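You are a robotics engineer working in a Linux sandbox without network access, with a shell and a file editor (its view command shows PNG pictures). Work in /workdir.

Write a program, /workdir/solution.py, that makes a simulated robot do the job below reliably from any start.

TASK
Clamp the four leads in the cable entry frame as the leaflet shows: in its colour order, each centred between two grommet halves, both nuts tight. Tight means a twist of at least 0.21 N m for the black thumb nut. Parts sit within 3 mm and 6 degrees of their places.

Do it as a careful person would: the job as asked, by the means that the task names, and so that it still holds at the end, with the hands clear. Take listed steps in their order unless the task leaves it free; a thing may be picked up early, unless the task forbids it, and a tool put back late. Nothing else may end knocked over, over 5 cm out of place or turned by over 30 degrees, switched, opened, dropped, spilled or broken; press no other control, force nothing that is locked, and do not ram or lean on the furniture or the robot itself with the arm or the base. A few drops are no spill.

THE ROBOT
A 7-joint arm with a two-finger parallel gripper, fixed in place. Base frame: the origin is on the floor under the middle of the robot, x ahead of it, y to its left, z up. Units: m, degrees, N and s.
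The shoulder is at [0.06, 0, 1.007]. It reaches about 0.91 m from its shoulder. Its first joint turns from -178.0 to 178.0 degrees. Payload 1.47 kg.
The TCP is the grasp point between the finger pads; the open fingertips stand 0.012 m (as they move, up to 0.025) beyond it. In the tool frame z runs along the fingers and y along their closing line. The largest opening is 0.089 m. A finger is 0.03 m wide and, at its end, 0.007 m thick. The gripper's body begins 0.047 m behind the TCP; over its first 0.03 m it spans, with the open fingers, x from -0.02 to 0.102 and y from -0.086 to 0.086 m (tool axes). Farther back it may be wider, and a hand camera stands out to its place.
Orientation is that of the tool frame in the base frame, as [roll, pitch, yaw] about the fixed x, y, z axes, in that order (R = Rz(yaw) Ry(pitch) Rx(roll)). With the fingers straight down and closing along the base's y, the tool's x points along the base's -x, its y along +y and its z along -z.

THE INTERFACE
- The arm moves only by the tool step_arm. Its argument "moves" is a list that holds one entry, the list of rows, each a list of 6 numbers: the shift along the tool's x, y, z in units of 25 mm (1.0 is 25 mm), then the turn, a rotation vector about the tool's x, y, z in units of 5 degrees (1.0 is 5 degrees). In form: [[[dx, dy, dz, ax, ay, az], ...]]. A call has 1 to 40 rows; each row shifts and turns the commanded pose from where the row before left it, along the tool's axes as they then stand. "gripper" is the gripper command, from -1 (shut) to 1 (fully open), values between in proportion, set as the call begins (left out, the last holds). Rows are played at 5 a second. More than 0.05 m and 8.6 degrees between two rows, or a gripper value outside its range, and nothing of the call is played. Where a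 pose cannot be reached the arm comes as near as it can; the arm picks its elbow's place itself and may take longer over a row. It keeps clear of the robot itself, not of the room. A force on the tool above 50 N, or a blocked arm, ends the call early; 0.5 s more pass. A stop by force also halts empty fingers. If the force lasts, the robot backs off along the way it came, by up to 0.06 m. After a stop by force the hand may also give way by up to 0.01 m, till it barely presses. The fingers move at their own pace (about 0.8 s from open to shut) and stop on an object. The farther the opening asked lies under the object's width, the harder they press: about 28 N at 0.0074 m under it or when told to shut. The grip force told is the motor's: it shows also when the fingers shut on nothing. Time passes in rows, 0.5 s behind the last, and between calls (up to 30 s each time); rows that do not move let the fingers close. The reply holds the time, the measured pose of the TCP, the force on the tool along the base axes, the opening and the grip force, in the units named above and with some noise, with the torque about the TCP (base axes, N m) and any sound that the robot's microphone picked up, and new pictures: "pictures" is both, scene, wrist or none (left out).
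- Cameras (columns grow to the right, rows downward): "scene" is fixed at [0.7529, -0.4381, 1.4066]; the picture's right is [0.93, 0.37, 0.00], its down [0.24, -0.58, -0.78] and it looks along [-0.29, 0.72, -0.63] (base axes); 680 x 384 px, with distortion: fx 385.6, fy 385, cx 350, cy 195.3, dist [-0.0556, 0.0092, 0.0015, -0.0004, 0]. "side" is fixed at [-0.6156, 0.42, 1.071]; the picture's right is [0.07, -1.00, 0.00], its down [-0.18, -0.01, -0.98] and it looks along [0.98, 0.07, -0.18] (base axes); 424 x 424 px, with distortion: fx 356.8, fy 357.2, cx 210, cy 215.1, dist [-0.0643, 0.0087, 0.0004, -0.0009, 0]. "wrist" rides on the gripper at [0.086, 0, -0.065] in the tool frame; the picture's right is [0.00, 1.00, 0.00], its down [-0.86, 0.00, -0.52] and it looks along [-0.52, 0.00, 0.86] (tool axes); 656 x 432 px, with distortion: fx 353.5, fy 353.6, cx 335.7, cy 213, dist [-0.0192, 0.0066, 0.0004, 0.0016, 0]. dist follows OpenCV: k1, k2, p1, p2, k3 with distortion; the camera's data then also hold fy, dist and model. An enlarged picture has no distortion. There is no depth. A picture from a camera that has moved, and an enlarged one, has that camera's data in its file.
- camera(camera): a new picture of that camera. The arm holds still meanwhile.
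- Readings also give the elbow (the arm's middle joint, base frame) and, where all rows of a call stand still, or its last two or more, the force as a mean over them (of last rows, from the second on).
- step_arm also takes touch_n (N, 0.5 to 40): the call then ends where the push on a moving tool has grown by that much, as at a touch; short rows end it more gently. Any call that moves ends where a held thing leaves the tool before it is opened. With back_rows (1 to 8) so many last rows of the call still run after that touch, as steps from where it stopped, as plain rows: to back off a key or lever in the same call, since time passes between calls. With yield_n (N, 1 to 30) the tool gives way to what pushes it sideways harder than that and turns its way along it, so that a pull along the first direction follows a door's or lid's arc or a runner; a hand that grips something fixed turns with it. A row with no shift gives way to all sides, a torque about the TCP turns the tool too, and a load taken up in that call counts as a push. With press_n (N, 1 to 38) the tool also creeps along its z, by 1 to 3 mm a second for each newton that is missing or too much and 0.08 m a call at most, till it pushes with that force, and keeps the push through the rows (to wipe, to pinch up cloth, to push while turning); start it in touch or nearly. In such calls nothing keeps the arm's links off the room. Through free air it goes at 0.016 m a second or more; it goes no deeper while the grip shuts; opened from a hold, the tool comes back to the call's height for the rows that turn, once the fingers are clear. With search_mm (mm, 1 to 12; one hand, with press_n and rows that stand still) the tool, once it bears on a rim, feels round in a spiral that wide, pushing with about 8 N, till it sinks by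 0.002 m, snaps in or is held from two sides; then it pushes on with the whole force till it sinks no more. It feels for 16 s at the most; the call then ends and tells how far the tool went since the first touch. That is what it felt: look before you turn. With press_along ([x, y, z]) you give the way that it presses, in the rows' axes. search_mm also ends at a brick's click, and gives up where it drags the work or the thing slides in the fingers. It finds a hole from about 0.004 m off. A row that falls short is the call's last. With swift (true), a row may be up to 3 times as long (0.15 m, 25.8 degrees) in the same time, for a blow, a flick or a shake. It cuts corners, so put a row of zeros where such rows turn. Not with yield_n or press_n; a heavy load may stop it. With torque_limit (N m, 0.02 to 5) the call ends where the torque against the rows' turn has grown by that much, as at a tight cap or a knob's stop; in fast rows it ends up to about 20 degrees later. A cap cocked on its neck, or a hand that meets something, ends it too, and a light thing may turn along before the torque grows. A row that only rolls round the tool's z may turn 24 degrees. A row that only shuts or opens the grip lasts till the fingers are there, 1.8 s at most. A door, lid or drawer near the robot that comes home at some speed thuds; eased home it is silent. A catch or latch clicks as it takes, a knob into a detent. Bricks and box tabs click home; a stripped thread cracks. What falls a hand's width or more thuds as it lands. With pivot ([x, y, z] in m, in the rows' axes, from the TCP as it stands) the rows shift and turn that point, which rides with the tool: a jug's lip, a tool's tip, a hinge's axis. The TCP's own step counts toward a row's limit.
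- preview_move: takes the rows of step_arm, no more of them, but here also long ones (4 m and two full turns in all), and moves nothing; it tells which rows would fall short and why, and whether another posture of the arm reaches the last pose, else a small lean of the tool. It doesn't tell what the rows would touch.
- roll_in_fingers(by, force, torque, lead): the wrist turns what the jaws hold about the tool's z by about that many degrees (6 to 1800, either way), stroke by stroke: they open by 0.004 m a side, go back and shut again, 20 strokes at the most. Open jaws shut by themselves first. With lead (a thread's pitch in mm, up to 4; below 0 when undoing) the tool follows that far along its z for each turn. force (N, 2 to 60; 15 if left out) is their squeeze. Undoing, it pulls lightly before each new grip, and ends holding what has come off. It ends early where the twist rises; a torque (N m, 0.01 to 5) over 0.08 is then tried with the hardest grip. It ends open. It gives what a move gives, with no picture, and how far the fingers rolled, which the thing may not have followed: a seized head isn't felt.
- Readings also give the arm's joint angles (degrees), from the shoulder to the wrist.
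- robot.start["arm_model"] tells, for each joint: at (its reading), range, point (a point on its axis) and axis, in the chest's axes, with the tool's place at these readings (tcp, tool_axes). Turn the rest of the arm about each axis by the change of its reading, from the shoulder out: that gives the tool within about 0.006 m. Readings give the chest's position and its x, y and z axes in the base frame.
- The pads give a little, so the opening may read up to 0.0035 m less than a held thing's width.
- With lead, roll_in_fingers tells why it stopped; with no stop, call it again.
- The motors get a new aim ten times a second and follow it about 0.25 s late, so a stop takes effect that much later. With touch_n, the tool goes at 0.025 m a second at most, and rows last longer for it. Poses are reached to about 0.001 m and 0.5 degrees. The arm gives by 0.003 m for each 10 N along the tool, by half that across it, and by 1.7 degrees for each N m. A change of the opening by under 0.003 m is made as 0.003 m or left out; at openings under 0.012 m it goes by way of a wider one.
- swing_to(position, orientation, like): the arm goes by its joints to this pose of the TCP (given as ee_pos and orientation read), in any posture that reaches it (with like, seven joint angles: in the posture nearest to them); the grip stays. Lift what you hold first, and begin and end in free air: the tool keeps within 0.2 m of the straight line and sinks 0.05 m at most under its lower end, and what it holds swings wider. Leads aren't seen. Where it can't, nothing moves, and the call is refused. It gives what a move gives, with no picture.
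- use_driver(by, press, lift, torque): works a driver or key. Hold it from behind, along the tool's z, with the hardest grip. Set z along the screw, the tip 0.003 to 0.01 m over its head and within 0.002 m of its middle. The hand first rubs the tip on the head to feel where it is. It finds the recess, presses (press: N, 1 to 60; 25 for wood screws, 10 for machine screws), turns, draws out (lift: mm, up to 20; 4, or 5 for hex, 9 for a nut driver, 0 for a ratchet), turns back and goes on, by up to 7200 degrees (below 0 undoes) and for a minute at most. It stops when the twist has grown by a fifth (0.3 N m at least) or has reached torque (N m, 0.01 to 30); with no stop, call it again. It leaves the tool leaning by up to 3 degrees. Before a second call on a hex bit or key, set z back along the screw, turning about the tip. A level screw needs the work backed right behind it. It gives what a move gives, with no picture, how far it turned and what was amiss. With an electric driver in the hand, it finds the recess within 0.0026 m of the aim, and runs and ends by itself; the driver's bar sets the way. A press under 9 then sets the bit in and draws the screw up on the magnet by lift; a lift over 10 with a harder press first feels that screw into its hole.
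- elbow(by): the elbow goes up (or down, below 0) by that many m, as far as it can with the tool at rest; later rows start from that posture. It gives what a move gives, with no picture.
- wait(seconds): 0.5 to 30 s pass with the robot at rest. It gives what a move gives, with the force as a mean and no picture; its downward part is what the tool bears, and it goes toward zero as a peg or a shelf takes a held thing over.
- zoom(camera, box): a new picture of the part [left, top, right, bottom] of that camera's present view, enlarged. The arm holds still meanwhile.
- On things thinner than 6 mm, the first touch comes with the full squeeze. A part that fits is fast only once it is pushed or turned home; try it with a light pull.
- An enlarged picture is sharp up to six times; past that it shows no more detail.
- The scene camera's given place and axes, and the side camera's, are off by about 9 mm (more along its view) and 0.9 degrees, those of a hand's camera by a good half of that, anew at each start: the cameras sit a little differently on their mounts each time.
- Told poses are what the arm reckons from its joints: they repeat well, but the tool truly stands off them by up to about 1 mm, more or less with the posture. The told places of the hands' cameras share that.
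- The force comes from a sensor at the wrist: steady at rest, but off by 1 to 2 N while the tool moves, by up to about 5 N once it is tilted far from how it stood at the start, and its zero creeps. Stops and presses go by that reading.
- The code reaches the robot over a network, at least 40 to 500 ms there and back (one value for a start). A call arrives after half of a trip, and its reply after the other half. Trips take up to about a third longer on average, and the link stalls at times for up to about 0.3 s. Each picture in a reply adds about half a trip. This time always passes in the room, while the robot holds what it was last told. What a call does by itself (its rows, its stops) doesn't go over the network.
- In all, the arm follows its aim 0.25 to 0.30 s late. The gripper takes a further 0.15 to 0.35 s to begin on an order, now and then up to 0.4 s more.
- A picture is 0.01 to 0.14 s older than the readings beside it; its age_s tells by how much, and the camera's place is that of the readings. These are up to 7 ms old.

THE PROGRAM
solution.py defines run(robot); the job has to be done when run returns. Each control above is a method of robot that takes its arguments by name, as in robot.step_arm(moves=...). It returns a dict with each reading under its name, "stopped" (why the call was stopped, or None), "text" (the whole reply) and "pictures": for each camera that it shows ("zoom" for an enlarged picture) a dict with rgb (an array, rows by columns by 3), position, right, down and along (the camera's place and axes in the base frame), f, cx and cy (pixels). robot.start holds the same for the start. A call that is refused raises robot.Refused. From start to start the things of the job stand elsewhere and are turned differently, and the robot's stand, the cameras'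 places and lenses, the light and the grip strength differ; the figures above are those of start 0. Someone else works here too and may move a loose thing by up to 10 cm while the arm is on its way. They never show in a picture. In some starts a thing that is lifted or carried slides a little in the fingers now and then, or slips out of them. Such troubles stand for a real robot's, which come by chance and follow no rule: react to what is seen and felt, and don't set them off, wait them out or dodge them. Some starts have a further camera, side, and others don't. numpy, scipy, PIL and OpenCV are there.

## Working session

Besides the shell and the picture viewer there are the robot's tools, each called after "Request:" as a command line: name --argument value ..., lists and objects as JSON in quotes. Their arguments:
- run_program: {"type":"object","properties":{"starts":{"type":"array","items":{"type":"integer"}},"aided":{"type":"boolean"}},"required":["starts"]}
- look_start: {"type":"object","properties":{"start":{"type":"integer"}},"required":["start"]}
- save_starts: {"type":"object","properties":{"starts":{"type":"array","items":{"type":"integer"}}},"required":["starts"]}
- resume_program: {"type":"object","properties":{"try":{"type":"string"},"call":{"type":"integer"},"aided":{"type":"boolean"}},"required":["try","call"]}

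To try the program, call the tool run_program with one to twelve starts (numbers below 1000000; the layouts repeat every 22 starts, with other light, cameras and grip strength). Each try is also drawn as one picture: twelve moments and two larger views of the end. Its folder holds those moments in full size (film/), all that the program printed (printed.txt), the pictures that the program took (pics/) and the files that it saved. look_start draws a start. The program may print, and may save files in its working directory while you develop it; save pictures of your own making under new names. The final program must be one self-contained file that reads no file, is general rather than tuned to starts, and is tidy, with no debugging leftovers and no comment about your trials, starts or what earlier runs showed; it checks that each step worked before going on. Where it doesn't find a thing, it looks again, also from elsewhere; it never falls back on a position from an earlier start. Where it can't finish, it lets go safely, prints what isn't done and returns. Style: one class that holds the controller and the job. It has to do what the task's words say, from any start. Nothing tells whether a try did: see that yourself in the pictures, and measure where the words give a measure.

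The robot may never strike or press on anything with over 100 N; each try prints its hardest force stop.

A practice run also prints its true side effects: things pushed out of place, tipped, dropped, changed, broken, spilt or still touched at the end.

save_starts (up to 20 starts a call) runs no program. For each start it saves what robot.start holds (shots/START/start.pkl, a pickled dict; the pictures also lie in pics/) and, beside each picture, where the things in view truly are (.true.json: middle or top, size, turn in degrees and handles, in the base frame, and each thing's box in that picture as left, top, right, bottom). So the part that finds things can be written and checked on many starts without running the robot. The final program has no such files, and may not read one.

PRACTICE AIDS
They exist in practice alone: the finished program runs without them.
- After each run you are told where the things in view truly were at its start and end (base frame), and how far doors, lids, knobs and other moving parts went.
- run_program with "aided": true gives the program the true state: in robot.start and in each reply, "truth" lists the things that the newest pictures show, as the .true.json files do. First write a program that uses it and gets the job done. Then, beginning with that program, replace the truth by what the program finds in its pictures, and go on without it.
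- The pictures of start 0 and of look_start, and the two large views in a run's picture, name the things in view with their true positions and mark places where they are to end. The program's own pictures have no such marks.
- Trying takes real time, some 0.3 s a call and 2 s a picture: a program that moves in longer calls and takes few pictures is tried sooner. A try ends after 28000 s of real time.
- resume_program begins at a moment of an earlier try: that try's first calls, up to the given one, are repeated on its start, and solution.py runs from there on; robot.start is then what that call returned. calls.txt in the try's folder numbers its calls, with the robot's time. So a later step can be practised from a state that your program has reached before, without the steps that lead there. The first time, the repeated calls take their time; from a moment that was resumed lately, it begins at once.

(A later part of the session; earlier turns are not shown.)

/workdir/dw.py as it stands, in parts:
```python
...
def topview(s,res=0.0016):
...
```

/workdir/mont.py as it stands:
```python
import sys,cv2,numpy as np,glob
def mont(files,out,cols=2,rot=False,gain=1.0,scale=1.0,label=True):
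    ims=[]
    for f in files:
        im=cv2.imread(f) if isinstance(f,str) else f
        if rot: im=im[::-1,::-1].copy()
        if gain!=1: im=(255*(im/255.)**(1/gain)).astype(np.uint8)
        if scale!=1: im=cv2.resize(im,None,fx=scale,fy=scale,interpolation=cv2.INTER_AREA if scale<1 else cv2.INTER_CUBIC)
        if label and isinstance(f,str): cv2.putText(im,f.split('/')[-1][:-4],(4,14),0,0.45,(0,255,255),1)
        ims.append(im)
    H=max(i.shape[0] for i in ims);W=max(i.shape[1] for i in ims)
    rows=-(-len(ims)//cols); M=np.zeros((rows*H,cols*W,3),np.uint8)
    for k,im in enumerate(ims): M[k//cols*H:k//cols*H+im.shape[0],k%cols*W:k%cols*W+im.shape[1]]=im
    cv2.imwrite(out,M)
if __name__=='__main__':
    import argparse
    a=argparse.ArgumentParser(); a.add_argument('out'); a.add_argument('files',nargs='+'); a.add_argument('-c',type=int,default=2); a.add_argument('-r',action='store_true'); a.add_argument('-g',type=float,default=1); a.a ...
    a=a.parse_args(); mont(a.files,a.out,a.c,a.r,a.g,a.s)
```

```bash
cd /workdir; cat src/vision.py
```

```text
# ---------------------------------------------------------------- seeing

# Each tint's log ratios of red and of blue to green and its log brightness, all against the bench's,
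# then their spreads.
TINTS = {
    "bench": (0.0, 0.0, -0.1, 0.035, 0.07, 0.45),
    "grey": (-0.09, 0.2, -0.3, 0.04, 0.06, 0.5),
    "paper": (-0.02, 0.17, 0.15, 0.04, 0.06, 0.3),
    "slate": (-0.22, 0.38, -0.6, 0.07, 0.09, 0.5),
    "blue": (-0.8, 1.0, -0.9, 0.3, 0.3, 0.5),
    "black": (-0.02, 0.15, -1.8, 0.12, 0.18, 0.35),
    "brass": (0.22, -0.85, -0.6, 0.1, 0.3, 0.45),
    "yellow": (0.15, -1.2, -0.2, 0.1, 0.3, 0.45),
    "orange": (0.75, -0.6, -0.3, 0.2, 0.3, 0.45),
    "green": (-1.2, -0.55, -0.8, 0.4, 0.25, 0.5),
}


def make_view(picture, position, mount, gap):
    """A picture of the wrist camera, taken with the TCP at this position."""
    axes = Rotation.from_matrix(np.column_stack([picture[k] for k in ("right", "down", "along")])).as_matrix()
    tool = pose(position, axes @ CAMERA[:3, :3].T)
    rgb = np.asarray(picture["rgb"], np.float32)
    return Record(rgb=rgb, image=cv2.GaussianBlur(16 * np.sqrt(rgb + 4), (0, 0), 0.7), tool=tool, pose=tool @ mount,
                  f=picture["f"], centre=np.array([picture["cx"], picture["cy"]]) - 0.5, gap=gap,
                  covers=[(jaws(gap), tool)])


def hue_and_light(rgb):
    logs = np.log(cv2.GaussianBlur(rgb, (0, 0), 0.7) + 6)
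    return logs[..., ::2] - logs[..., 1:2], logs.mean(2)


def bench_hue(pictures):
    """The commonest pale warm hue."""
    hues = np.vstack([hue[light > 4] for hue, light in (hue_and_light(rgb[::3, ::3]) for rgb in pictures)])
    counts, red, blue = np.histogram2d(*hues.T, bins=60, range=((-0.1, 0.3), (-0.6, -0.08)))
    i, j = np.unravel_index(cv2.GaussianBlur(counts, (0, 0), 2).argmax(), counts.shape)
    return np.array([red[i:i + 2].mean(), blue[j:j + 2].mean()], np.float32)


def add_tints(view, bench):
    """Gives the view, for each tint, a map of how likely each pixel is to have it."""
    hue, light = hue_and_light(view.rgb)
    hue = hue - bench
    plain = np.linalg.norm(hue, axis=2) < 0.07
    plain &= light > np.percentile(light, 90) - 0.8
    light = light - (np.median(light[plain]) if plain.mean() > 0.02 else np.percentile(light, 90))
    view.features = np.dstack([hue, light])
    odds = {name: (1 + np.sum(((view.features - np.float32(t[:3])) / np.float32(t[3:])) ** 2, 2) / 6) ** -4.5
            / float(np.prod(t[3:])) ** 0.5 for name, t in TINTS.items()}
    total = sum(odds.values()) + 0.002
    view.tints = {name: odds[name] / total for name in odds}
    view.tints["grey"] = view.tints["paper"] = view.tints["white"] = view.tints["grey"] + view.tints["paper"]
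    view.tints["brass"] = view.tints["yellow"] = view.tints["brass"] + view.tints["yellow"]
    return view


def silhouette(view, bodies, grow=0):
    """The pixels that the bodies take up, and those within `grow` pixels of them."""
    mask = np.zeros(view.image.shape[:2], np.uint8)
    for form, T in bodies:
        for s in form.solids:
            pixels = np.clip(project(view, carry(T, s.corners)), -4000, 4000)
            hull = cv2.convexHull(np.round(8 * pixels).astype(np.int32))
            cv2.fillConvexPoly(mask, hull, 1, shift=3)
            if grow:
                cv2.polylines(mask, [hull], True, 1, 2 * int(grow), shift=3)
    return mask > 0


def scale(view, T):
    """Pixels for each mm at the place of T."""
    return view.f * MM / np.linalg.norm(T[:3, 3] - view.pose[:3, 3])


def fit(views, form, T, spread, blurs, covers=(), axes=np.eye(3), slack=0.5 * MM):
    """The pose near T at which the shape's edges lie best on those in the views.

    `spread` tells how far off T may be (mm and degrees, along `axes`). `blurs` (mm) narrow the choice of
    edges round by round. Each of several views may stand off its told place a little."""
    basis = np.kron(np.eye(2), axes)
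    prior = basis @ np.diag(np.r_[np.multiply(spread[:3], MM), np.radians(spread[3:])] ** -2.0) @ basis.T
    firmness = (slack if len(views) > 1 else 1e-6) ** -2
    shifts, guess = np.zeros((len(views), 3)), T
    for blur in blurs:
        H, g, terms = prior.copy(), prior @ offset(T, guess), []
        for view, shift in zip(views, shifts):
            U = pose(shift) @ T
            pixels = max(blur * scale(view, T), 1.0)
            marks = edge_points(view, form, U, covers, max(3.0, min(pixels, 8.0)))
            gap, sure = match(view, marks, pixels)
            J = pixel_rates(view, marks, U[:3, 3])
            weighted = J.T * sure / (1 + pixels ** 2 / 2)
            A, b = weighted @ J, weighted @ gap * 1.3
            K, c = np.linalg.inv(A[:3, :3] + firmness * np.eye(3)), b[:3] - firmness * shift
            H += A - A[:, :3] @ K @ A[:3]
            g += b - A[:, :3] @ K @ c
            terms.append((K, c, A[:3]))
        step = np.linalg.solve(H, g)
        for shift, (K, c, A) in zip(shifts, terms):
            shift += K @ (c - A @ step)
        T = nudged(T, step)
    return T


def support(views, form, T, covers=(), blur=0.4):
    """The share of the shape's edges that the views bear out, and how many points were looked at."""
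    sure = np.concatenate([match(v, edge_points(v, form, T, covers, 3.0), max(blur * scale(v, T), 1.0))[1]
                           for v in views])
    return sure.sum() / (len(sure) + 5), len(sure)


def fill(views, form, T, tint, covers=()):
    """How much of the shape's silhouette has the tint, less how much of the strip around it has."""
    totals = np.zeros((2, 2))
    for view in views:
        free = ~silhouette(view, [*covers, *view.covers, *riders(form, T)], 1)
        within = silhouette(view, [(form, T)])
        strip = silhouette(view, [(form, T)], 2 + 3 * scale(view, T)) & ~silhouette(view, [(form, T)], 1)
        for total, part in zip(totals, (within & free, strip & free)):
            total += view.tints[tint][part].sum(), part.sum()
    share = totals[:, 0] / (totals[:, 1] + 10)
    return share[0] - 0.7 * share[1]


def plan_view(views, tints, low, size, cell, z, covers):
    """Maps of the tints on the level z, from the corner `low` on, without what the bodies cover."""
    level = np.array([[cell, 0, low[0]], [0, cell, low[1]], [0, 0, z]])
    sums = np.zeros((size[1], size[0], len(tints) + 1), np.float32)
    for view in views:
        K = np.array([[view.f, 0, view.centre[0]], [0, view.f, view.centre[1]], [0, 0, 1]])
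        to_picture = K @ view.pose[:3, :3].T @ (level - np.outer(view.pose[:3, 3], Z))
        rows, columns = np.indices(view.image.shape[:2], np.float32)
        steep = np.maximum(-unit(rays(view, np.dstack([columns, rows])[::8, ::8]))[..., 2], 0) ** 8
        weight = cv2.resize(steep.astype(np.float32), view.image.shape[1::-1]) * ~silhouette(view, view.covers, 2)
        free = ~silhouette(view, covers, 1)
        layers = np.dstack([view.tints[t] * weight * free for t in tints] + [weight * (0.02 + 0.98 * free)])
        sums += cv2.warpPerspective(layers.astype(np.float32), to_picture, size,
                                    flags=cv2.INTER_LINEAR | cv2.WARP_INVERSE_MAP)
    return {t: sums[..., i] / (sums[..., -1] + 1e-4) for i, t in enumerate(tints)}


def sightings(views, sort, z, middle, reach, covers, most):
    """The poses on the level z, within reach of the middle, at which the marks of a kind show best."""
    marks, headings, cell = sort.marks, sort.headings, sort.cell
    margin = max(np.linalg.norm(points, axis=1).max() for _, _, points in marks) * MM + 2 * cell
    low, n = middle[:2] - reach - margin, int(2 * (reach + margin) / cell) + 2
    maps = plan_view(views, list({tint: 0 for tint, _, _ in marks}), low, (n, n), cell, z, covers)
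    rows, columns = np.nonzero(cv2.dilate(maps[marks[0][0]], np.ones((5, 5), np.uint8)) > 0.4)
    places = low + cell * np.c_[columns, rows]
    near = np.linalg.norm(places - middle[:2], axis=1) < reach
    places, index = places[near], (rows * n + columns)[near]
    scores = np.zeros((len(index), len(headings)), np.float32)
    for k, yaw in enumerate(headings):
        for tint, weight, points in marks:
            steps = np.round(points @ spin(Z, yaw)[:2, :2].T * MM / cell).astype(int) @ [1, n]
            scores[:, k] += weight * maps[tint].ravel()[index[:, None] + steps].mean(1)
    found, best = [], scores.max(1, initial=0)
    while len(found) < most and best.max(initial=0) > 0.25:
        i = best.argmax()
        found.append((best[i], pose((*places[i], z), spin(Z, headings[scores[i].argmax()]))))
        best[np.linalg.norm(places - places[i], axis=1) < max(18 * MM, margin / 3)] = 0
    return found


def patch(x, y, step=6.0):
    """Points that fill the box between these pairs of bounds."""
    return np.array(list(itertools.product(*(np.linspace(*b, 2 + int((b[1] - b[0]) / step)) for b in (x, y)))))


def border(x, y, step=8.0):
    points = patch((-x, x), (-y, y), step)
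    return points[(np.abs(points) > [x - 0.1, y - 0.1]).any(1)]


def ring(radius):
    return circle(radius, (0, 0, 0), 14)[:, :2]


def calibrate(views):
    """The camera's true place on the hand, from pictures of the open fingers, and how well they bear it out."""
    form = finger_shape(views[0].gap)
    fixed = [Record(**{**vars(view), "pose": CAMERA, "covers": []}) for view in views]
    results = []
    for guess in itertools.product((0,), (-6, 0, 6), (-12, 0, 12)):
        T = pose(CAMERA[:3, :3] @ guess * MM)
        for spread, blurs in (((8, 8, 8, 0.01, 0.01, 0.01), (5, 5, 4, 3, 2, 1.5)),
                              ((2, 2, 2, 1, 1, 1), (1, 1, 0.7, 0.5, 0.4, 0.3, 0.2, 0.2, 0.1, 0.1, 0.1))):
            T = fit(fixed, form, T, spread, blurs, slack=1e-6)
        results.append((inverse(T) @ CAMERA, support(fixed, form, T, blur=0.15)[0]))
    return max(results, key=lambda result: result[1])


# ---------------------------------------------------------------- finding things

LEAD_COLOURS = ("orange", "yellow", "green", "white")
LEVEL, OVER, ACROSS = np.eye(4), turned(X, 180), turned(Z, 90)


def kind(role, forms, tint, count, marks, headings, cell, levels, rests, spread, tumbles=()):
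    """How to know a kind of thing.

    Its `marks` are sought at these headings, on a map with cells of this size, at these levels (mm) above the
    bench. `rests` are the ways it mostly lies and `tumbles` the other ways, each against the pattern's pose."""
    return Record(role=role, forms=forms, tint=tint, count=count, marks=[(tint, *m) if len(m) == 2 else m for m in marks],
                  headings=headings, cell=cell * MM, levels=np.multiply(levels, MM), rests=rests, spread=spread,
                  tumbles=tumbles)


@functools.cache
def catalogue():
    def lowered(mm, T=LEVEL):
        return pose((0, 0, -mm * MM)) @ T

    both_ways = [LEVEL, turned(Z, 180)]
    flat, loose = (6, 6, 0.3, 0.05, 0.05, 4), (6, 6, 8, 10, 10, 10)
    kinds = {
        "leaflet": kind("leaflet", [leaflet_shape()], "paper", 1,
                        [(1, patch((-200, 200), (4, 40), 20)), (-1, patch((-200, 200), (-14, -8), 20)),
                         (-0.5, np.array([(-226, 2), (226, 2), (-235, 8), (235, 8)]))],
                        range(0, 360, 3), 6, [3], [pose((x * MM, y * MM, 0)) for x in (-12, 0, 12) for y in (-8, 0, 8)],
                        (15, 15, 0.3, 0.2, 0.05, 4)),
        "frame": kind("frame", [frame_shape()], "grey", 1,
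                      [(1, patch((-118, 118), (-32, 32), 16)), (-0.7, border(134, 48, 16)),
                       ("yellow", 0.5, patch((-90, -54), (-30, -26), 12))],
                      range(0, 360, 4), 4, [9], [lowered(9)], flat),
        "tray": kind("tray", [tray_shape()], "slate", 1,
                     [(1, patch((-118, 118), (-56, 56), 16)), (-0.7, border(133, 70, 16))],
                     range(0, 180, 4), 4, [5], [lowered(5, T) for T in both_ways], flat),
        "rack": kind("rack", [rack_shape()], "slate", 1,
                     [(1.4, patch((-95, 95), (-33, 33), 10)), (-0.7, border(108, 47, 12))],
                     range(0, 180, 4), 4, [10], [lowered(10)], flat),
        "bar": kind("bar", [bar_shape()], "grey", 1, [(1, patch((-106, 106), (-9, 9), 9)), (-0.8, border(121, 23, 12))],
                    range(0, 180, 3), 3, [14], [LEVEL], loose, [turned(X, 90)]),
        "washer": kind("washer", [washer_shape()], "brass", 2, [(1, ring(7)), (-1, ring(16))], [0], 1.5, [10],
                       [LEVEL], (5, 5, 6, 15, 15, 1), [turned(X, 35)]),
        "nut": kind("nut", [nut_shape()], "black", 2, [(1, np.vstack([ring(7), ring(12)])), (-1, ring(22))], [0], 2,
                    [13], [LEVEL], (5, 5, 6, 12, 12, 1), [OVER, turned(X, 90), turned(X, 25)]),
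    }
    for colour, groove in (("blue", 8.2), ("black", 5.6)):
        kinds[colour + " half"] = kind(
            "half", [half_shape(groove)], colour, 4, [(1, patch((-17, 17), (-14, 14))), (-0.8, border(28, 24))],
            range(0, 180, 10), 2, [9], [LEVEL, OVER, ACROSS, ACROSS @ OVER], (5, 5, 4, 6, 6, 12),
            [lowered(-8, turned(X, 90)), lowered(-12, turned(Y, 90))])
    forms = [lead_shape(7.5), lead_shape(5)]
    boots = np.vstack([patch((50 * s, 66 * s)[::s], (-3, 3)) for s in SIDES])
    for colour in LEAD_COLOURS:
        kinds[colour + " lead"] = kind(
            "lead", forms, colour, 1, [(0.7, patch((-38, 38), (-2, 2))), ("black", 0.5, boots),
                                       (-0.6, patch((-30, 30), (-15, 15), 31))],
            range(0, 180, 4), 2, [11, 24], [ACROSS], loose)
    return kinds


def body(thing):
    return thing.form, thing.T


def seeing(views, form, T, most=4):
    """The views that show the shape best."""
    points = carry(T, form.points[::max(1, len(form.points) // 40)])
    worth = []
    for view in views:
        eye = view.pose[:3, 3]
        seen = inside(view, project(view, points), 3) & ~hidden(points, eye, view.covers, 0)
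        worth.append(seen.mean() ** 2 * scale(view, T) * max(unit(eye - T[:3, 3])[2], 0) if seen.mean() > 0.2 else 0)
    return [views[i] for i in np.argsort(worth)[::-1][:most] if worth[i] > 0.15 * max(worth)]


def grade(views, sort, form, T, covers):
    """How well the views bear out a thing at this pose: above 1 it is surely there."""
    tinted = Record(solids=form.solids[:1], riders=[]) if sort.role == "lead" else form
    return support(views, form, T, covers)[0] + fill(views, tinted, T, sort.tint, covers)


def nearby(bodies, form, T, margin=40 * MM):
    return [(f, U) for f, U in bodies if np.linalg.norm(U[:3, 3] - T[:3, 3]) < f.radius + form.radius + margin]


def shows_groove(views, T):
    """Whether the upper face of a grommet half is shaded by its groove rather than plain."""
    x, y = np.meshgrid(np.arange(-13, 14), np.arange(-12, 13, 2), indexing="ij")
    points = carry(T, np.dstack([x, y, np.full(x.shape, 9 * np.sign(T[2, 2]))]) * MM)
    ripples = []
    for view in views:
        pixels = project(view, points)
        if inside(view, pixels).all() and not hidden(points.reshape(-1, 3), view.pose[:3, 3], view.covers, 0).any():
            shade = np.median(sample(view.image, pixels).mean(2), axis=1)
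            ripples.append(np.std(shade - np.polyval(np.polyfit(x[:, 0], shade, 1), x[:, 0])))
    return np.median(ripples) > 2.5 if ripples else T[2, 2] > 0


def upright(role, T):
    """The same pose of a symmetric thing, described with its z as far up as its symmetry allows."""
    if role == "lead":
        return T @ turned(Y, np.degrees(np.arctan2(T[2, 0], T[2, 2])))
    if role in ("bar", "washer") and T[2, 2] < 0:
        T = T @ OVER
    if role in ("washer", "nut"):
        return T @ turned(Z, heading(T[2, :2]))
    return T


def best_fit(views, name, guesses, covers):
    """The thing that fits the views best, from guesses (shape, pose)."""
    sort = catalogue()[name]
    views, covers = seeing(views, *guesses[0]), nearby(covers, *guesses[0])
    grades = [0]
    size = np.clip(guesses[0][0].radius / (60 * MM), 1, 2)
    for blurs, keep in ((size * np.array([3, 3, 2, 1.5, 1]), 4), ((1.5, 1, 0.7, 0.5, 0.4, 0.3, 0.3, 0.2), 1)):
        if views:
            guesses = [(form, fit(views, form, T, sort.spread, blurs, covers)) for form, T in guesses]
            grades = [grade(views, sort, form, T, covers) for form, T in guesses]
            guesses = [guesses[i] for i in np.argsort(grades)[::-1][:keep]]
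    form, T = guesses[0]
    if sort.role == "half" and abs(T[2, 2]) > 0.8 and shows_groove(views, T) != (T[2, 2] > 0):
        T = fit(views, form, T @ OVER, sort.spread, (0.5, 0.3, 0.2), covers)
    return Record(name=name, role=sort.role, form=form, T=upright(sort.role, T), grade=max(grades), seat=None)


def covering(things, name):
    """The bodies that may hide a thing of this name; the tray and the rack only lie under others."""
    return [body(t) for t in things if t.role not in ("tray", "rack") or name in ("tray", "rack")]


def sure(thing):
    return thing.grade > (0.9 if thing.role in ("tray", "rack") else 1.15)


def search(views, things, bench, middle, reach):
    """The things, and with them the missing ones that the views show within reach of the middle."""
    things = list(things)
    for group in (["leaflet"], ["frame"], [colour + " lead" for colour in LEAD_COLOURS], ["bar"], ["tray"], ["rack"],
                  ["blue half", "black half", "nut", "washer"]):
        found = []
        for name in group:
            sort, covers, wanted = catalogue()[name], covering(things, name), missing(things, name)
            if wanted:
                seen = sorted((s for z in sort.levels
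                               for s in sightings(views, sort, bench + z, middle, reach, covers, wanted + 3)),
                              key=lambda s: -s[0])[:wanted + 3]
                found += [best_fit(views, name, [(form, T @ rest) for form in sort.forms for rest in sort.rests], covers)
                          for strength, T in seen if strength > 0.6 * seen[0][0]]
        for thing in sorted(filter(sure, found), key=lambda t: -t.grade):
            if missing(things, thing.name) and not any(same_place(thing, other) for other in things):
                things.append(thing)
    return things


def missing(things, name):
    return catalogue()[name].count - sum(t.name == name for t in things)


def same_place(thing, other):
    """Whether two sightings cannot both be true."""
    if "tray" in (thing.role, other.role) or "rack" in (thing.role, other.role):
        return False
    return np.linalg.norm(thing.T[:3, 3] - other.T[:3, 3]) < 8 * MM or clearance(*body(thing), [body(other)]) < -4 * MM
```

```bash
cd /workdir; cat src/plan.py src/job.py dw.py t_find.py t_plan.py
```

```text
# ---------------------------------------------------------------- holds and seats

LEANS = (0, 8, -8, 16, -16, 24, -24, 32, -32, 40, -40, 48, -48, 56, -56)


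def grips(thing):
    """Where the jaws can close on a thing, in its own axes and mm.

    Each grip is the closing axis, the middle of the grip, the depths to which the fingertips may bite (the best
    first), and whether the thing can be fitted from it."""
    if thing.role == "half":
        bites = (12, 7.5) if thing.T[2, 2] > -0.5 else (7.5, 12)
        return [(s * axis, (0, 0, 0), bites, axis is Y) for axis in (Y, X, Z) for s in SIDES]
    if thing.role == "lead":
        bites = thing.form.high[0] / MM + np.array([6, 4])
        return [(s * X, (0, y, 0), bites, abs(y) > 50 and s * y < 0) for y in (60, -60, 0) for s in SIDES]
    if thing.role == "bar":
        return [(s * axis, (x, 0, 0), (9,), axis is Y and 25 < -s * x < 45)
                for x in (28, -28, 40, -40, 0, 14, -14, 55, -55, 70, -70) for axis in (Y, Z) for s in SIDES]
    around = [spin(Z, a) @ Y for a in range(0, 360, 15)]
    return [(axis, (0, 0, 0), (6, 4, 2.5) if thing.role == "washer" else (9, 7), True) for axis in around]


def holds(thing):
    """The poses of the tool against the thing in which it may be picked up."""
    R = thing.T[:3, :3]
    for closing, middle, bites, fits in grips(thing):
        if abs(R[2] @ closing) > 0.4:
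            continue
        up = max((s * a for a in (X, Y, Z) for s in SIDES if abs(a @ closing) < 1e-6), key=lambda a: R[2] @ a)
        width = np.ptp(thing.form.corners @ closing)
        fingers = jaws(width).solids[0].corners
        for lean in LEANS:
            along = spin(closing, lean) @ -up
            axes = np.column_stack([np.cross(closing, along), closing, along])
            # A leaning finger takes the thing near its lower corner.
            anchor = np.array([-np.clip(lean / 2, -9, 9) * MM, 0, fingertip(width)])
            G = pose(np.multiply(middle, MM) - axes @ anchor, axes)
            slack = (thing.form.corners @ up).max() - (carry(G, fingers) @ up).min()
            for rank, bite in enumerate(bites):
                cost = abs(lean) + angle(R @ along, -Z) + 12 * rank + 0.2 * abs(middle[0]) + 30 * abs(R[2] @ closing)
                yield Record(pose=pose((slack - bite * MM) * up) @ G, width=width, fits=fits, cost=cost,
                             pinch=bite < 3)


def seats(order):
    """The leaflet's steps: what goes where on the frame, and from how high above it has to go in straight."""
    def seat(name, x, z, entry, turn=LEVEL):
        return Record(name=name, pose=pose((x * MM, 0, z * MM)) @ turn, entry=entry * MM)

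    lanes = list(zip(SLOTS, order))
    return ([seat(half, x, RAIL_TOP + 9, POST_TOP - RAIL_TOP) for x, (_, half) in lanes]
            + [seat(lead, x, RAIL_TOP + 18, 22) for x, (lead, _) in lanes]
            + [seat(half, x, POST_TOP - 9, 18, OVER) for x, (_, half) in lanes]
            + [seat("bar", 0, POST_TOP + 6, STUD_TOP - POST_TOP)]
            + [seat("washer", x, POST_TOP + 13.25, STUD_TOP - POST_TOP - 12) for x in STUDS]
            + [seat("nut", x, POST_TOP + 22.5, STUD_TOP - POST_TOP - 14.5) for x in STUDS])


def alike(role, T):
    """The poses that look the same as T for a thing of this role."""
    return [T @ turned(Z, a) for a in range(0, 360, 15 if role in ("washer", "nut") else 180)]


def lined_up(role, T, target):
    """The pose that looks the same as the target and is the least turn away from T."""
    if role in ("washer", "nut", "lead"):
        axis = Y if role == "lead" else Z
        own, wanted = T[:3, :3] @ axis, target[:3, :3] @ axis
        if role != "nut" and own @ wanted < 0:
            wanted = -wanted
        return pose(target[:3, 3], spin(np.cross(own, wanted), angle(own, wanted)) @ T[:3, :3])
    return min(alike(role, target), key=lambda U: apart(T, U)[1])


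def lowest(bodies):
    return min(carry(T, form.corners)[:, 2].min() for form, T in bodies)


def arm_clearance(chain, joints, bodies):
    """The least distance from the forearm and the wrist to the bodies."""
    points = forward(chain, joints)[1]
    line = np.linspace(points[3], points[5], 8)
    return min((distance(carry(inverse(T), line), form.solids).min() for form, T in bodies), default=1) - 60 * MM


# ---------------------------------------------------------------- the job

class Job:
    """Drives the arm and clamps the leads. A step that does not work raises RuntimeError and is tried anew."""

    def __init__(self, robot):
        self.robot = robot
        self.chain = read_chain(robot.start)
        self.mount, self.hue, self.bench = CAMERA, None, 0.74
        self.things, self.held = [], None
        self.read(robot.start)

    def read(self, reply):
        self.tool = pose(reply["ee_pos"], Rotation.from_euler("xyz", reply["orientation"], degrees=True).as_matrix())
        self.gap, self.joints = reply["finger_gap"], np.array(reply["joint angles"])

    def the(self, name):
        return next(t for t in self.things if t.name == name)

    def bodies(self, but=None):
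        return [body(t) for t in self.things if t is not but]

    # ------------------------------------------------------------ planning

    def room(self, T, width, opening, bodies):
        """How much room the jaws have at T while they move between two gaps; None where the hand cannot be."""
        joints = posture(self.chain, T)
        if (joints is None or lowest([(wrist_shape(), T)]) < self.bench + 8 * MM
                or lowest([(jaws(width), T)]) < self.bench + MM
                or any(clearance(jaws(gap), T, bodies) < MM for gap in (opening, width, (width + opening) / 2))
                or clearance(wrist_shape(), T, bodies) < 8 * MM or arm_clearance(self.chain, joints, bodies) < 10 * MM):
            return None
        spare = clearance(jaws(opening), pose((0, 0, 4 * MM)) @ T, bodies, 5 * MM)
        return Record(cost=0.03 * abs(joints[6]) + 3 * (5 - spare / MM) + max(0, 50 - joints[3]) / 2)

    def pick_ways(self, thing, wanted=lambda hold: True):
        """The holds by which the thing can be picked up where it lies, roughly the best first."""
        others = self.bodies(but=thing)
        for hold in sorted(filter(wanted, holds(thing)), key=lambda hold: hold.cost):
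            T = pose((0, 0, 2.5 * MM * hold.pinch)) @ thing.T @ hold.pose
            for extra, cost in ((12 * MM, 0), (7 * MM, 10)):
                room = self.room(T, hold.width, hold.width + extra, others)
                if room:
                    yield Record(hold=hold, opening=hold.width + extra, cost=hold.cost + room.cost + cost)
                    break

    def plan(self, thing, targets, wanted=lambda hold: True, lift=0.0):
        """The best way to take the thing to one of the target poses, or None."""
        others, best = self.bodies(but=thing), None
        for way in self.pick_ways(thing, wanted):
            if best and way.hold.cost > best.cost - 12:
                break
            ends = [(target, pose((0, 0, max(lift, 2.5 * MM * way.hold.pinch))) @ target @ way.hold.pose) for target in targets]
            for target, T in sorted(ends, key=lambda end: -end[1][:3, 0] @ (end[1][:3, 3] - self.chain.shoulder)):
                room = self.room(T, way.hold.width, way.hold.width + 6 * MM, others)
                if room:
                    if not best or way.cost + room.cost < best.cost:
                        best = Record(**{**vars(way), "cost": way.cost + room.cost, "target": target})
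                    break
        return best
import sys,json,glob,os,pickle,time
for _f in ('geo','kin','models','hand','vision','plan','job'):
    if os.path.exists(f'/workdir/src/{_f}.py'): exec(compile(open(f'/workdir/src/{_f}.py').read(),f'/workdir/src/{_f}.py','exec'))
np.set_printoptions(precision=4,suppress=True,linewidth=170)
sys.path.insert(0,'/workdir')
from mont import mont
def overlay(v,bodies,covers=(),s=1,gain=1.4,spacing=4):
    im=(255*(v.rgb[...,::-1]/255.)**(1/gain)).astype(np.uint8); im=cv2.resize(im,None,fx=s,fy=s,interpolation=cv2.INTER_CUBIC)
    for form,T in bodies:
        for p in edge_points(v,form,T,covers,spacing).pixel:
            x,y=np.round((p+0.5)*s-0.5).astype(int); im[y,x:x+2]=(0,0,255)
    return im
def loadpic(f):
    c=json.load(open(f.replace('.png','.json'))); c['rgb']=cv2.imread(f)[...,::-1].copy(); return c
def asview(c,mount=None,gap=0.0888):
    A=np.c_[c['right'],c['down'],c['along']]
    return make_view(c,np.array(c['position'])-A@CAMERA[:3,:3].T@CAMERA[:3,3],CAMERA if mount is None else mount,gap)
def survey(s):
    cs=[loadpic(f) for f in sorted(glob.glob(glob.glob(f'runs/01[45]_start{s}')[0]+'/pics/*zoom.png'))]
    f=f'tmp/mount{s}.npy'
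    if not os.path.exists(f):
        M,q=calibrate([asview(c) for c in cs[:10:2]]); np.save(f,M); print(s,'mount',(offset(CAMERA,M)*[1e3,1e3,1e3,57.3,57.3,57.3]).round(2),round(q,2))
    vs=[asview(c,np.load(f)) for c in cs]; h=bench_hue([v.rgb for v in vs])
    return [add_tints(v,h) for v in vs]
HEAD={s:(0 if s in (3,7,8,11,14,17,18,19) else 45) for s in range(22)}
def things_of(s):
    return [Record(name=n,role=catalogue()[n].role,form=catalogue()[n].forms[i],T=T) for n,i,T in pickle.load(open(f'/workdir/tmp/things{s}.pk','rb'))]
def crop(v,t,half=None,s=4,gain=1.8,draw=True):
    c=project(v,t.T[:3,3]).round().astype(int); h=half or int(t.form.radius/MM*scale(v,t.T)*1.25+6)
    im=np.pad(overlay(v,[body(t)] if draw else [],s=s,gain=gain,spacing=2),((h*s,h*s),(h*s,h*s),(0,0)))
    c=np.clip(c,0,[655,431]); return im[c[1]*s:(c[1]+2*h)*s,c[0]*s:(c[0]+2*h)*s].copy()
def topview(s,res=0.0016):
    vs=survey(s); a,b=np.meshgrid(np.arange(0.65,-0.65,-res),np.arange(1.0,0.25,-res)); P=np.stack([b,a,0*a+0.75],-1)@spin(Z,HEAD[s]).T
    best=np.full(a.shape,1e9); out=np.zeros(a.shape+(3,),np.uint8)
    for v in vs:
        u=project(v,P); d=np.linalg.norm(u-[335,190],axis=-1); ok=inside(v,u)&~((u[...,1]>270)&(np.abs(u[...,0]-335)>60))&(d<best)
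        out[ok]=sample(v.rgb,u)[ok]; best[ok]=d[ok]
    r=np.hypot(P[...,0]-.06,P[...,1]); out[np.abs(r-0.725)<res/2]=(255,0,0)
    return out[...,::-1].copy()
from dw import *
for s in [int(a) for a in sys.argv[1:]] or range(22):
    vs=survey(s); t0=time.time(); mid=np.array([0.06,0,0])+spin(Z,HEAD[s])@[0.5,0,0]
    things=search(vs,[],0.74,mid,0.68)
    def d(t): return '%s r%.0f z%.0f t%.0f'%(t.name[:2],100*np.linalg.norm(t.T[:2,3]-[.06,0]),(t.T[2,3]-.74)*1e3,angle(t.T[:3,2],Z))
    print(s,'%.0fs'%(time.time()-t0),'missing',[n for n in catalogue() if missing(things,n)],'weak',[(t.name,round(float(t.grade),2)) for t in things if t.grade<(1 if t.role=='rack' else 1.27)],'up',[int(sum(t.T[2,2]>0 for t in things if t.name==n)) for n in('blue half','black half')],'|'.join(d(t) for t in things if t.role in('bar','nut','washer')),'thick',''.join(sorted(t.name[0] for t in things if t.role=='lead' and t.form.high[0]>.009)),flush=True)
    pickle.dump([(t.name,0 if t.form is catalogue()[t.name].forms[0] else 1,t.T) for t in things],open(f'tmp/things{s}.pk','wb'))
from dw import *
st=pickle.load(open('shots/6/start.pkl','rb'))
order=[('orange lead','blue half'),('yellow lead','black half'),('green lead','blue half'),('white lead','black half')]
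for s in [int(a) for a in sys.argv[1:]] or range(22):
    j=Job(Record(start=st)); j.things=things_of(s); t0=time.time(); out=[]
    for t in j.things:
        t.seat=None
        if t.role in('washer','nut','half') and angle(t.T[:3,2]*np.sign(t.T[2,2]),Z)<18: t.T=lined_up('washer',t.T,pose(t.T[:3,3]))
        if t.role in('washer','nut'): t.T[2,3]+=0.001
    F=j.the('frame').T
    for seat in seats(order):
        c=[t for t in j.things if t.name==seat.name and not t.seat and (t.role!='half' or t.T[2,2]*seat.pose[2,2]>0)]
        if not c: out.append('none'); continue
        t=c[0]; p=j.plan(t,alike(t.role,F@seat.pose),lambda h:h.fits,lift=0.007*(t.role=='nut'))
        r=100*np.linalg.norm(t.T[:2,3]-[.06,0])
        if p:
            a,b=angle((t.T@p.hold.pose)[:3,2],-Z),angle((p.target@p.hold.pose)[:3,2],-Z)
            if max(a,b)>9 or p.opening-p.hold.width<.01: out.append('%s r%.0f %.0f/%.0f%s'%(t.role,r,a,b,' tight'*int(p.opening-p.hold.width<.01)))
        else:
            w=next(j.pick_ways(t),None); out.append('%s r%.0f PARK %s'%(t.role,r,'%.0f'%angle((t.T@w.hold.pose)[:3,2],-Z) if w else 'IMPOSSIBLE'))
        t.seat=seat; t.T=F@seat.pose
    print(s,'%.0fs'%(time.time()-t0),'; '.join(out),flush=True)
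```

```bash
cd /workdir; cat solution.py; cat exp.py; cat mont.py; ls runs tmp | head -120
```

```text
import sys; sys.path.insert(0,'/workdir')
from exp import *
import pickle
def run(robot):
    e=E(robot); log=[]
    th=[t for t in robot.start['truth'] if 'frame' in t['name']] if isinstance(robot.start['truth'],list) else [t for t in robot.start['truth']['things'] if 'frame' in t['name']]
    F=np.array(th[0]['centre']); F[2]=0.765; h=heading(F-SH)
    def shot(tag,box):
        z=e.zoom(box)['pictures']['zoom']; log.append((tag,dict(z),{k:e.o[k] for k in ('ee_pos','orientation','finger_gap','joint angles')}))
    swing(e,pose(SH+spin(Z,h)@[0.3,0,0.95],down(h)))
    for gap in (0.089,0.06,0.034,0.021,0.01):
        e.grip(gap); e.follow([],hold=3)
        for b in ((30,240,320,432),(350,240,640,432)) if gap>.05 else ((190,240,480,432),): shot('finger',b)
    e.grip(0.089)
    for yaw,ty,tx,dist,off in ((0,0,0,.25,0),(90,0,0,.25,0),(-90,0,0,.25,0),(160,0,0,.25,0),(0,31,0,.25,0),(0,45,0,.25,0),(90,31,25,.25,0),(-90,31,-25,.25,0),(90,31,0,.35,0),(-90,31,0,.35,0),(0,31,0,.33,.15),(0,31,0,.33,-.15),(0,20,20,.3,0),(0,20,-20,.3,0)):
        if swing(e,viewpose(F+spin(Z,h)@[0,off,0],dist,down(h+yaw)@spin(X,tx)@spin(Y,ty))):
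            e.follow([],hold=2); shot('frame',(0,0,656,432) if off else (110,60,560,356))
    pickle.dump((th[0],log),open('log.pk','wb'))
from dv import *
SH=np.array([0.06,0,0])
def down(yaw): return spin(Z,yaw)@np.diag([1.,-1,-1])
def tip(gap): return (-30.4+np.sqrt(55**2-(gap/MM/2-9)**2))*MM
def polar(T):
    p=T[:3,3]-SH; th=heading(p); L=spin(Z,-th)@T[:3,:3]
    ax=np.cross(-Z,L[:,2]); tilt=unit(ax)*np.radians(angle(-Z,L[:,2]))
    return np.r_[th,np.hypot(p[0],p[1]),p[2],heading((Rotation.from_rotvec(-tilt).as_matrix()@L)[:,0]),tilt]
def unpolar(c):
    B=spin(Z,c[0]); return pose(SH+B@[c[1],0,c[2]],B@Rotation.from_rotvec(c[4:]).as_matrix()@down(c[3]))
class E:
    def __init__(s,robot): s.r=robot; s.take(robot.start); s.aim=s.T.copy()
    def take(s,o):
        s.o=o; s.T=pose(o['ee_pos'],Rotation.from_euler('xyz',o['orientation'],degrees=True).as_matrix()); s.gap=o['finger_gap']; s.F=np.array(o.get('mean force',o['contact_force'])); return o
    def show(s,tag='',ref=None):
        o=s.o; p=s.T[:3,3] if ref is None else carry(inverse(ref),s.T[:3,3])
        print(tag,'t',o['time_s'],'p',(p*1000).round(1),'F',s.F,'T',o['torque'],'gap',o['finger_gap'],o['gripper_force'],(o['stopped'] or '')[:30])
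    def follow(s,path,hold=0,**k):
        rows=[];a=s.aim
        for T in path:
            d=inverse(a)@T; rows.append([float(v) for v in np.r_[d[:3,3]/0.025,Rotation.from_matrix(d[:3,:3]).as_rotvec(degrees=True)/5]]); a=T
        rows+=[[0.]*6]*hold
        for i in range(0,len(rows),40):
            s.take(s.r.step_arm(moves=[rows[i:i+40]],**k))
            if s.o['stopped']: s.aim=pose(s.T[:3,3],a[:3,:3]); return
        s.aim=a
    def line(s,T,step=0.03,**k):
        d=offset(s.aim,T); n=int(max(1,np.ceil(np.linalg.norm(d[:3])/step),np.ceil(np.degrees(np.linalg.norm(d[3:]))/8)))
        s.follow([nudged(s.aim,d*(i+1)/n) for i in range(n)],**k)
    def arc(s,T,**k):
        a,b=polar(s.aim),polar(T); fine=[unpolar(a+(b-a)*t) for t in np.linspace(0,1,21)]
        m=np.max([apart(u,v) for u,v in zip(fine,fine[1:])],0)*20; n=int(np.ceil(max(m[0]/0.045,m[1]/8,1)))
        s.follow([unpolar(a+(b-a)*(i+1)/n) for i in range(n)],**k)
    def settle(s,T):
        s.line(T,hold=3)
        for i in range(3):
            d=offset(s.T,T)
            if np.linalg.norm(d[:2])<0.25*MM: break
            s.follow([nudged(s.aim,np.r_[d[:3]*.7,0,0,0])],hold=3)
    def grip(s,gap): s.follow([],hold=1,gripper=float(np.clip(gap/0.0445-1,-1,1)))
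    def up(s,z=0.88,**k): T=s.aim.copy(); T[2,3]=z; s.line(T,**k)
    def zoom(s,box=(0,0,656,432)): return s.r.zoom(camera='wrist',box=list(box))
    def best(s,p,yaw):
        return min((pose(p,down(y)) for y in (yaw,yaw+180)),key=lambda T:abs(polar(T)[3]))
    def over(s,T,z=0.88): U=T.copy(); U[2,3]=z; s.up(max(z,0.88)); s.arc(U)
    def pick(s,xy,yaw,tipz,w,op=0.012,T=None):
        T=s.best([*xy,tipz+tip(w)],yaw) if T is None else T
        s.over(T); s.grip(w+op); s.settle(pose([0,0,.03])@T); s.line(T,step=0.004,touch_n=4,hold=2); s.show('down'); s.grip(0); s.show('grip'); s.up(s.aim[2,3]+0.04,hold=3); s.show('lift'); s.zoom((170,130,500,400))
        return T
exec(open('/workdir/src/kin.py').read())
CAM=pose([0.086,0,-0.064],np.c_[[0,1,0],[-0.8558,0,-0.5173],[-0.5173,0,0.8558]])
def swing(e,T):
    if not hasattr(e,'chain'): e.chain=read_chain(e.r.start)
    q=posture(e.chain,T)
    if q is None: print('no ik'); return False
    e.take(e.r.swing_to(position=T[:3,3].tolist(),orientation=Rotation.from_matrix(T[:3,:3]).as_euler('xyz',degrees=True).tolist(),like=q.tolist())); e.aim=T.copy(); e.q=q
    return True
def viewpose(P,dist,R):
    return pose(np.array(P)-R@CAM[:3,2]*dist-R@CAM[:3,3],R)
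import sys,cv2,numpy as np,glob
def mont(files,out,cols=2,rot=False,gain=1.0,scale=1.0,label=True):
    ims=[]
    for f in files:
        im=cv2.imread(f) if isinstance(f,str) else f
        if rot: im=im[::-1,::-1].copy()
        if gain!=1: im=(255*(im/255.)**(1/gain)).astype(np.uint8)
        if scale!=1: im=cv2.resize(im,None,fx=scale,fy=scale,interpolation=cv2.INTER_AREA if scale<1 else cv2.INTER_CUBIC)
        if label and isinstance(f,str): cv2.putText(im,f.split('/')[-1][:-4],(4,14),0,0.45,(0,255,255),1)
        ims.append(im)
    H=max(i.shape[0] for i in ims);W=max(i.shape[1] for i in ims)
    rows=-(-len(ims)//cols); M=np.zeros((rows*H,cols*W,3),np.uint8)
    for k,im in enumerate(ims): M[k//cols*H:k//cols*H+im.shape[0],k%cols*W:k%cols*W+im.shape[1]]=im
    cv2.imwrite(out,M)
if __name__=='__main__':
    import argparse
    a=argparse.ArgumentParser(); a.add_argument('out'); a.add_argument('files',nargs='+'); a.add_argument('-c',type=int,default=2); a.add_argument('-r',action='store_true'); a.add_argument('-g',type=float,default=1); a.add_argument('-s',type=float,default=1)
    a=a.parse_args(); mont(a.files,a.out,a.c,a.r,a.g,a.s)
runs:
001_start0
004_start0
005_start6
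006_start1
007_start1
008_start6
009_start6
010_start6
011_start1
012_start6
013_start6
014_start0
014_start1
014_start10
014_start2
014_start3
014_start4
014_start5
014_start7
014_start8
014_start9
015_start11
015_start12
015_start13
015_start14
015_start15
015_start16
015_start17
015_start18
015_start19
015_start20
015_start21
015_start6
016_start6
017_start11
017_start18
017_start28
017_start6

tmp:
a.png
b.png
cal.pk
frame.pk
frame2.pk
leaf1.pk
m.png
m0.png
m1.png
m2.png
m3.png
mount0.npy
mount1.npy
mount10.npy
mount11.npy
mount12.npy
mount13.npy
mount14.npy
mount15.npy
mount16.npy
mount17.npy
mount18.npy
mount19.npy
mount2.npy
mount20.npy
mount21.npy
mount3.npy
mount4.npy
mount5.npy
mount6.npy
mount7.npy
mount8.npy
mount9.npy
o1
o2
things0.pk
things1.pk
things10.pk
things11.pk
things12.pk
things13.pk
things14.pk
things15.pk
things16.pk
things17.pk
things18.pk
things19.pk
things2.pk
things20.pk
things21.pk
things3.pk
things4.pk
things5.pk
things6.pk
things7.pk
things8.pk
things9.pk
```

View /workdir/start0/pics/000_scene.png

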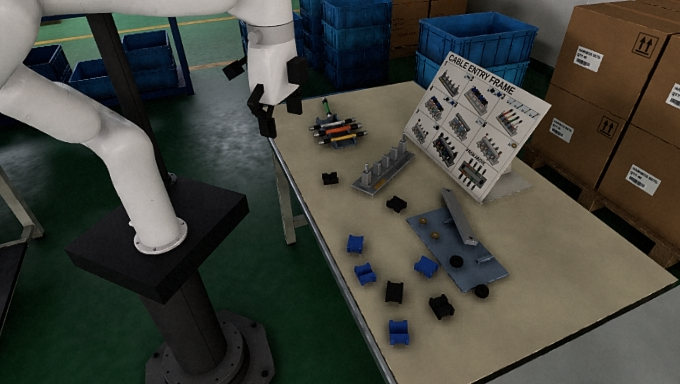

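```bash
cd /workdir; cat > t_top.py <<'E'
from dw import *
mont([topview(int(s),0.0014) for s in sys.argv[1:]],'tmp/m.png',cols=2,gain=1.3)
E
python3 t_top.py 0 16 18 11
```

```text
(no output)
```

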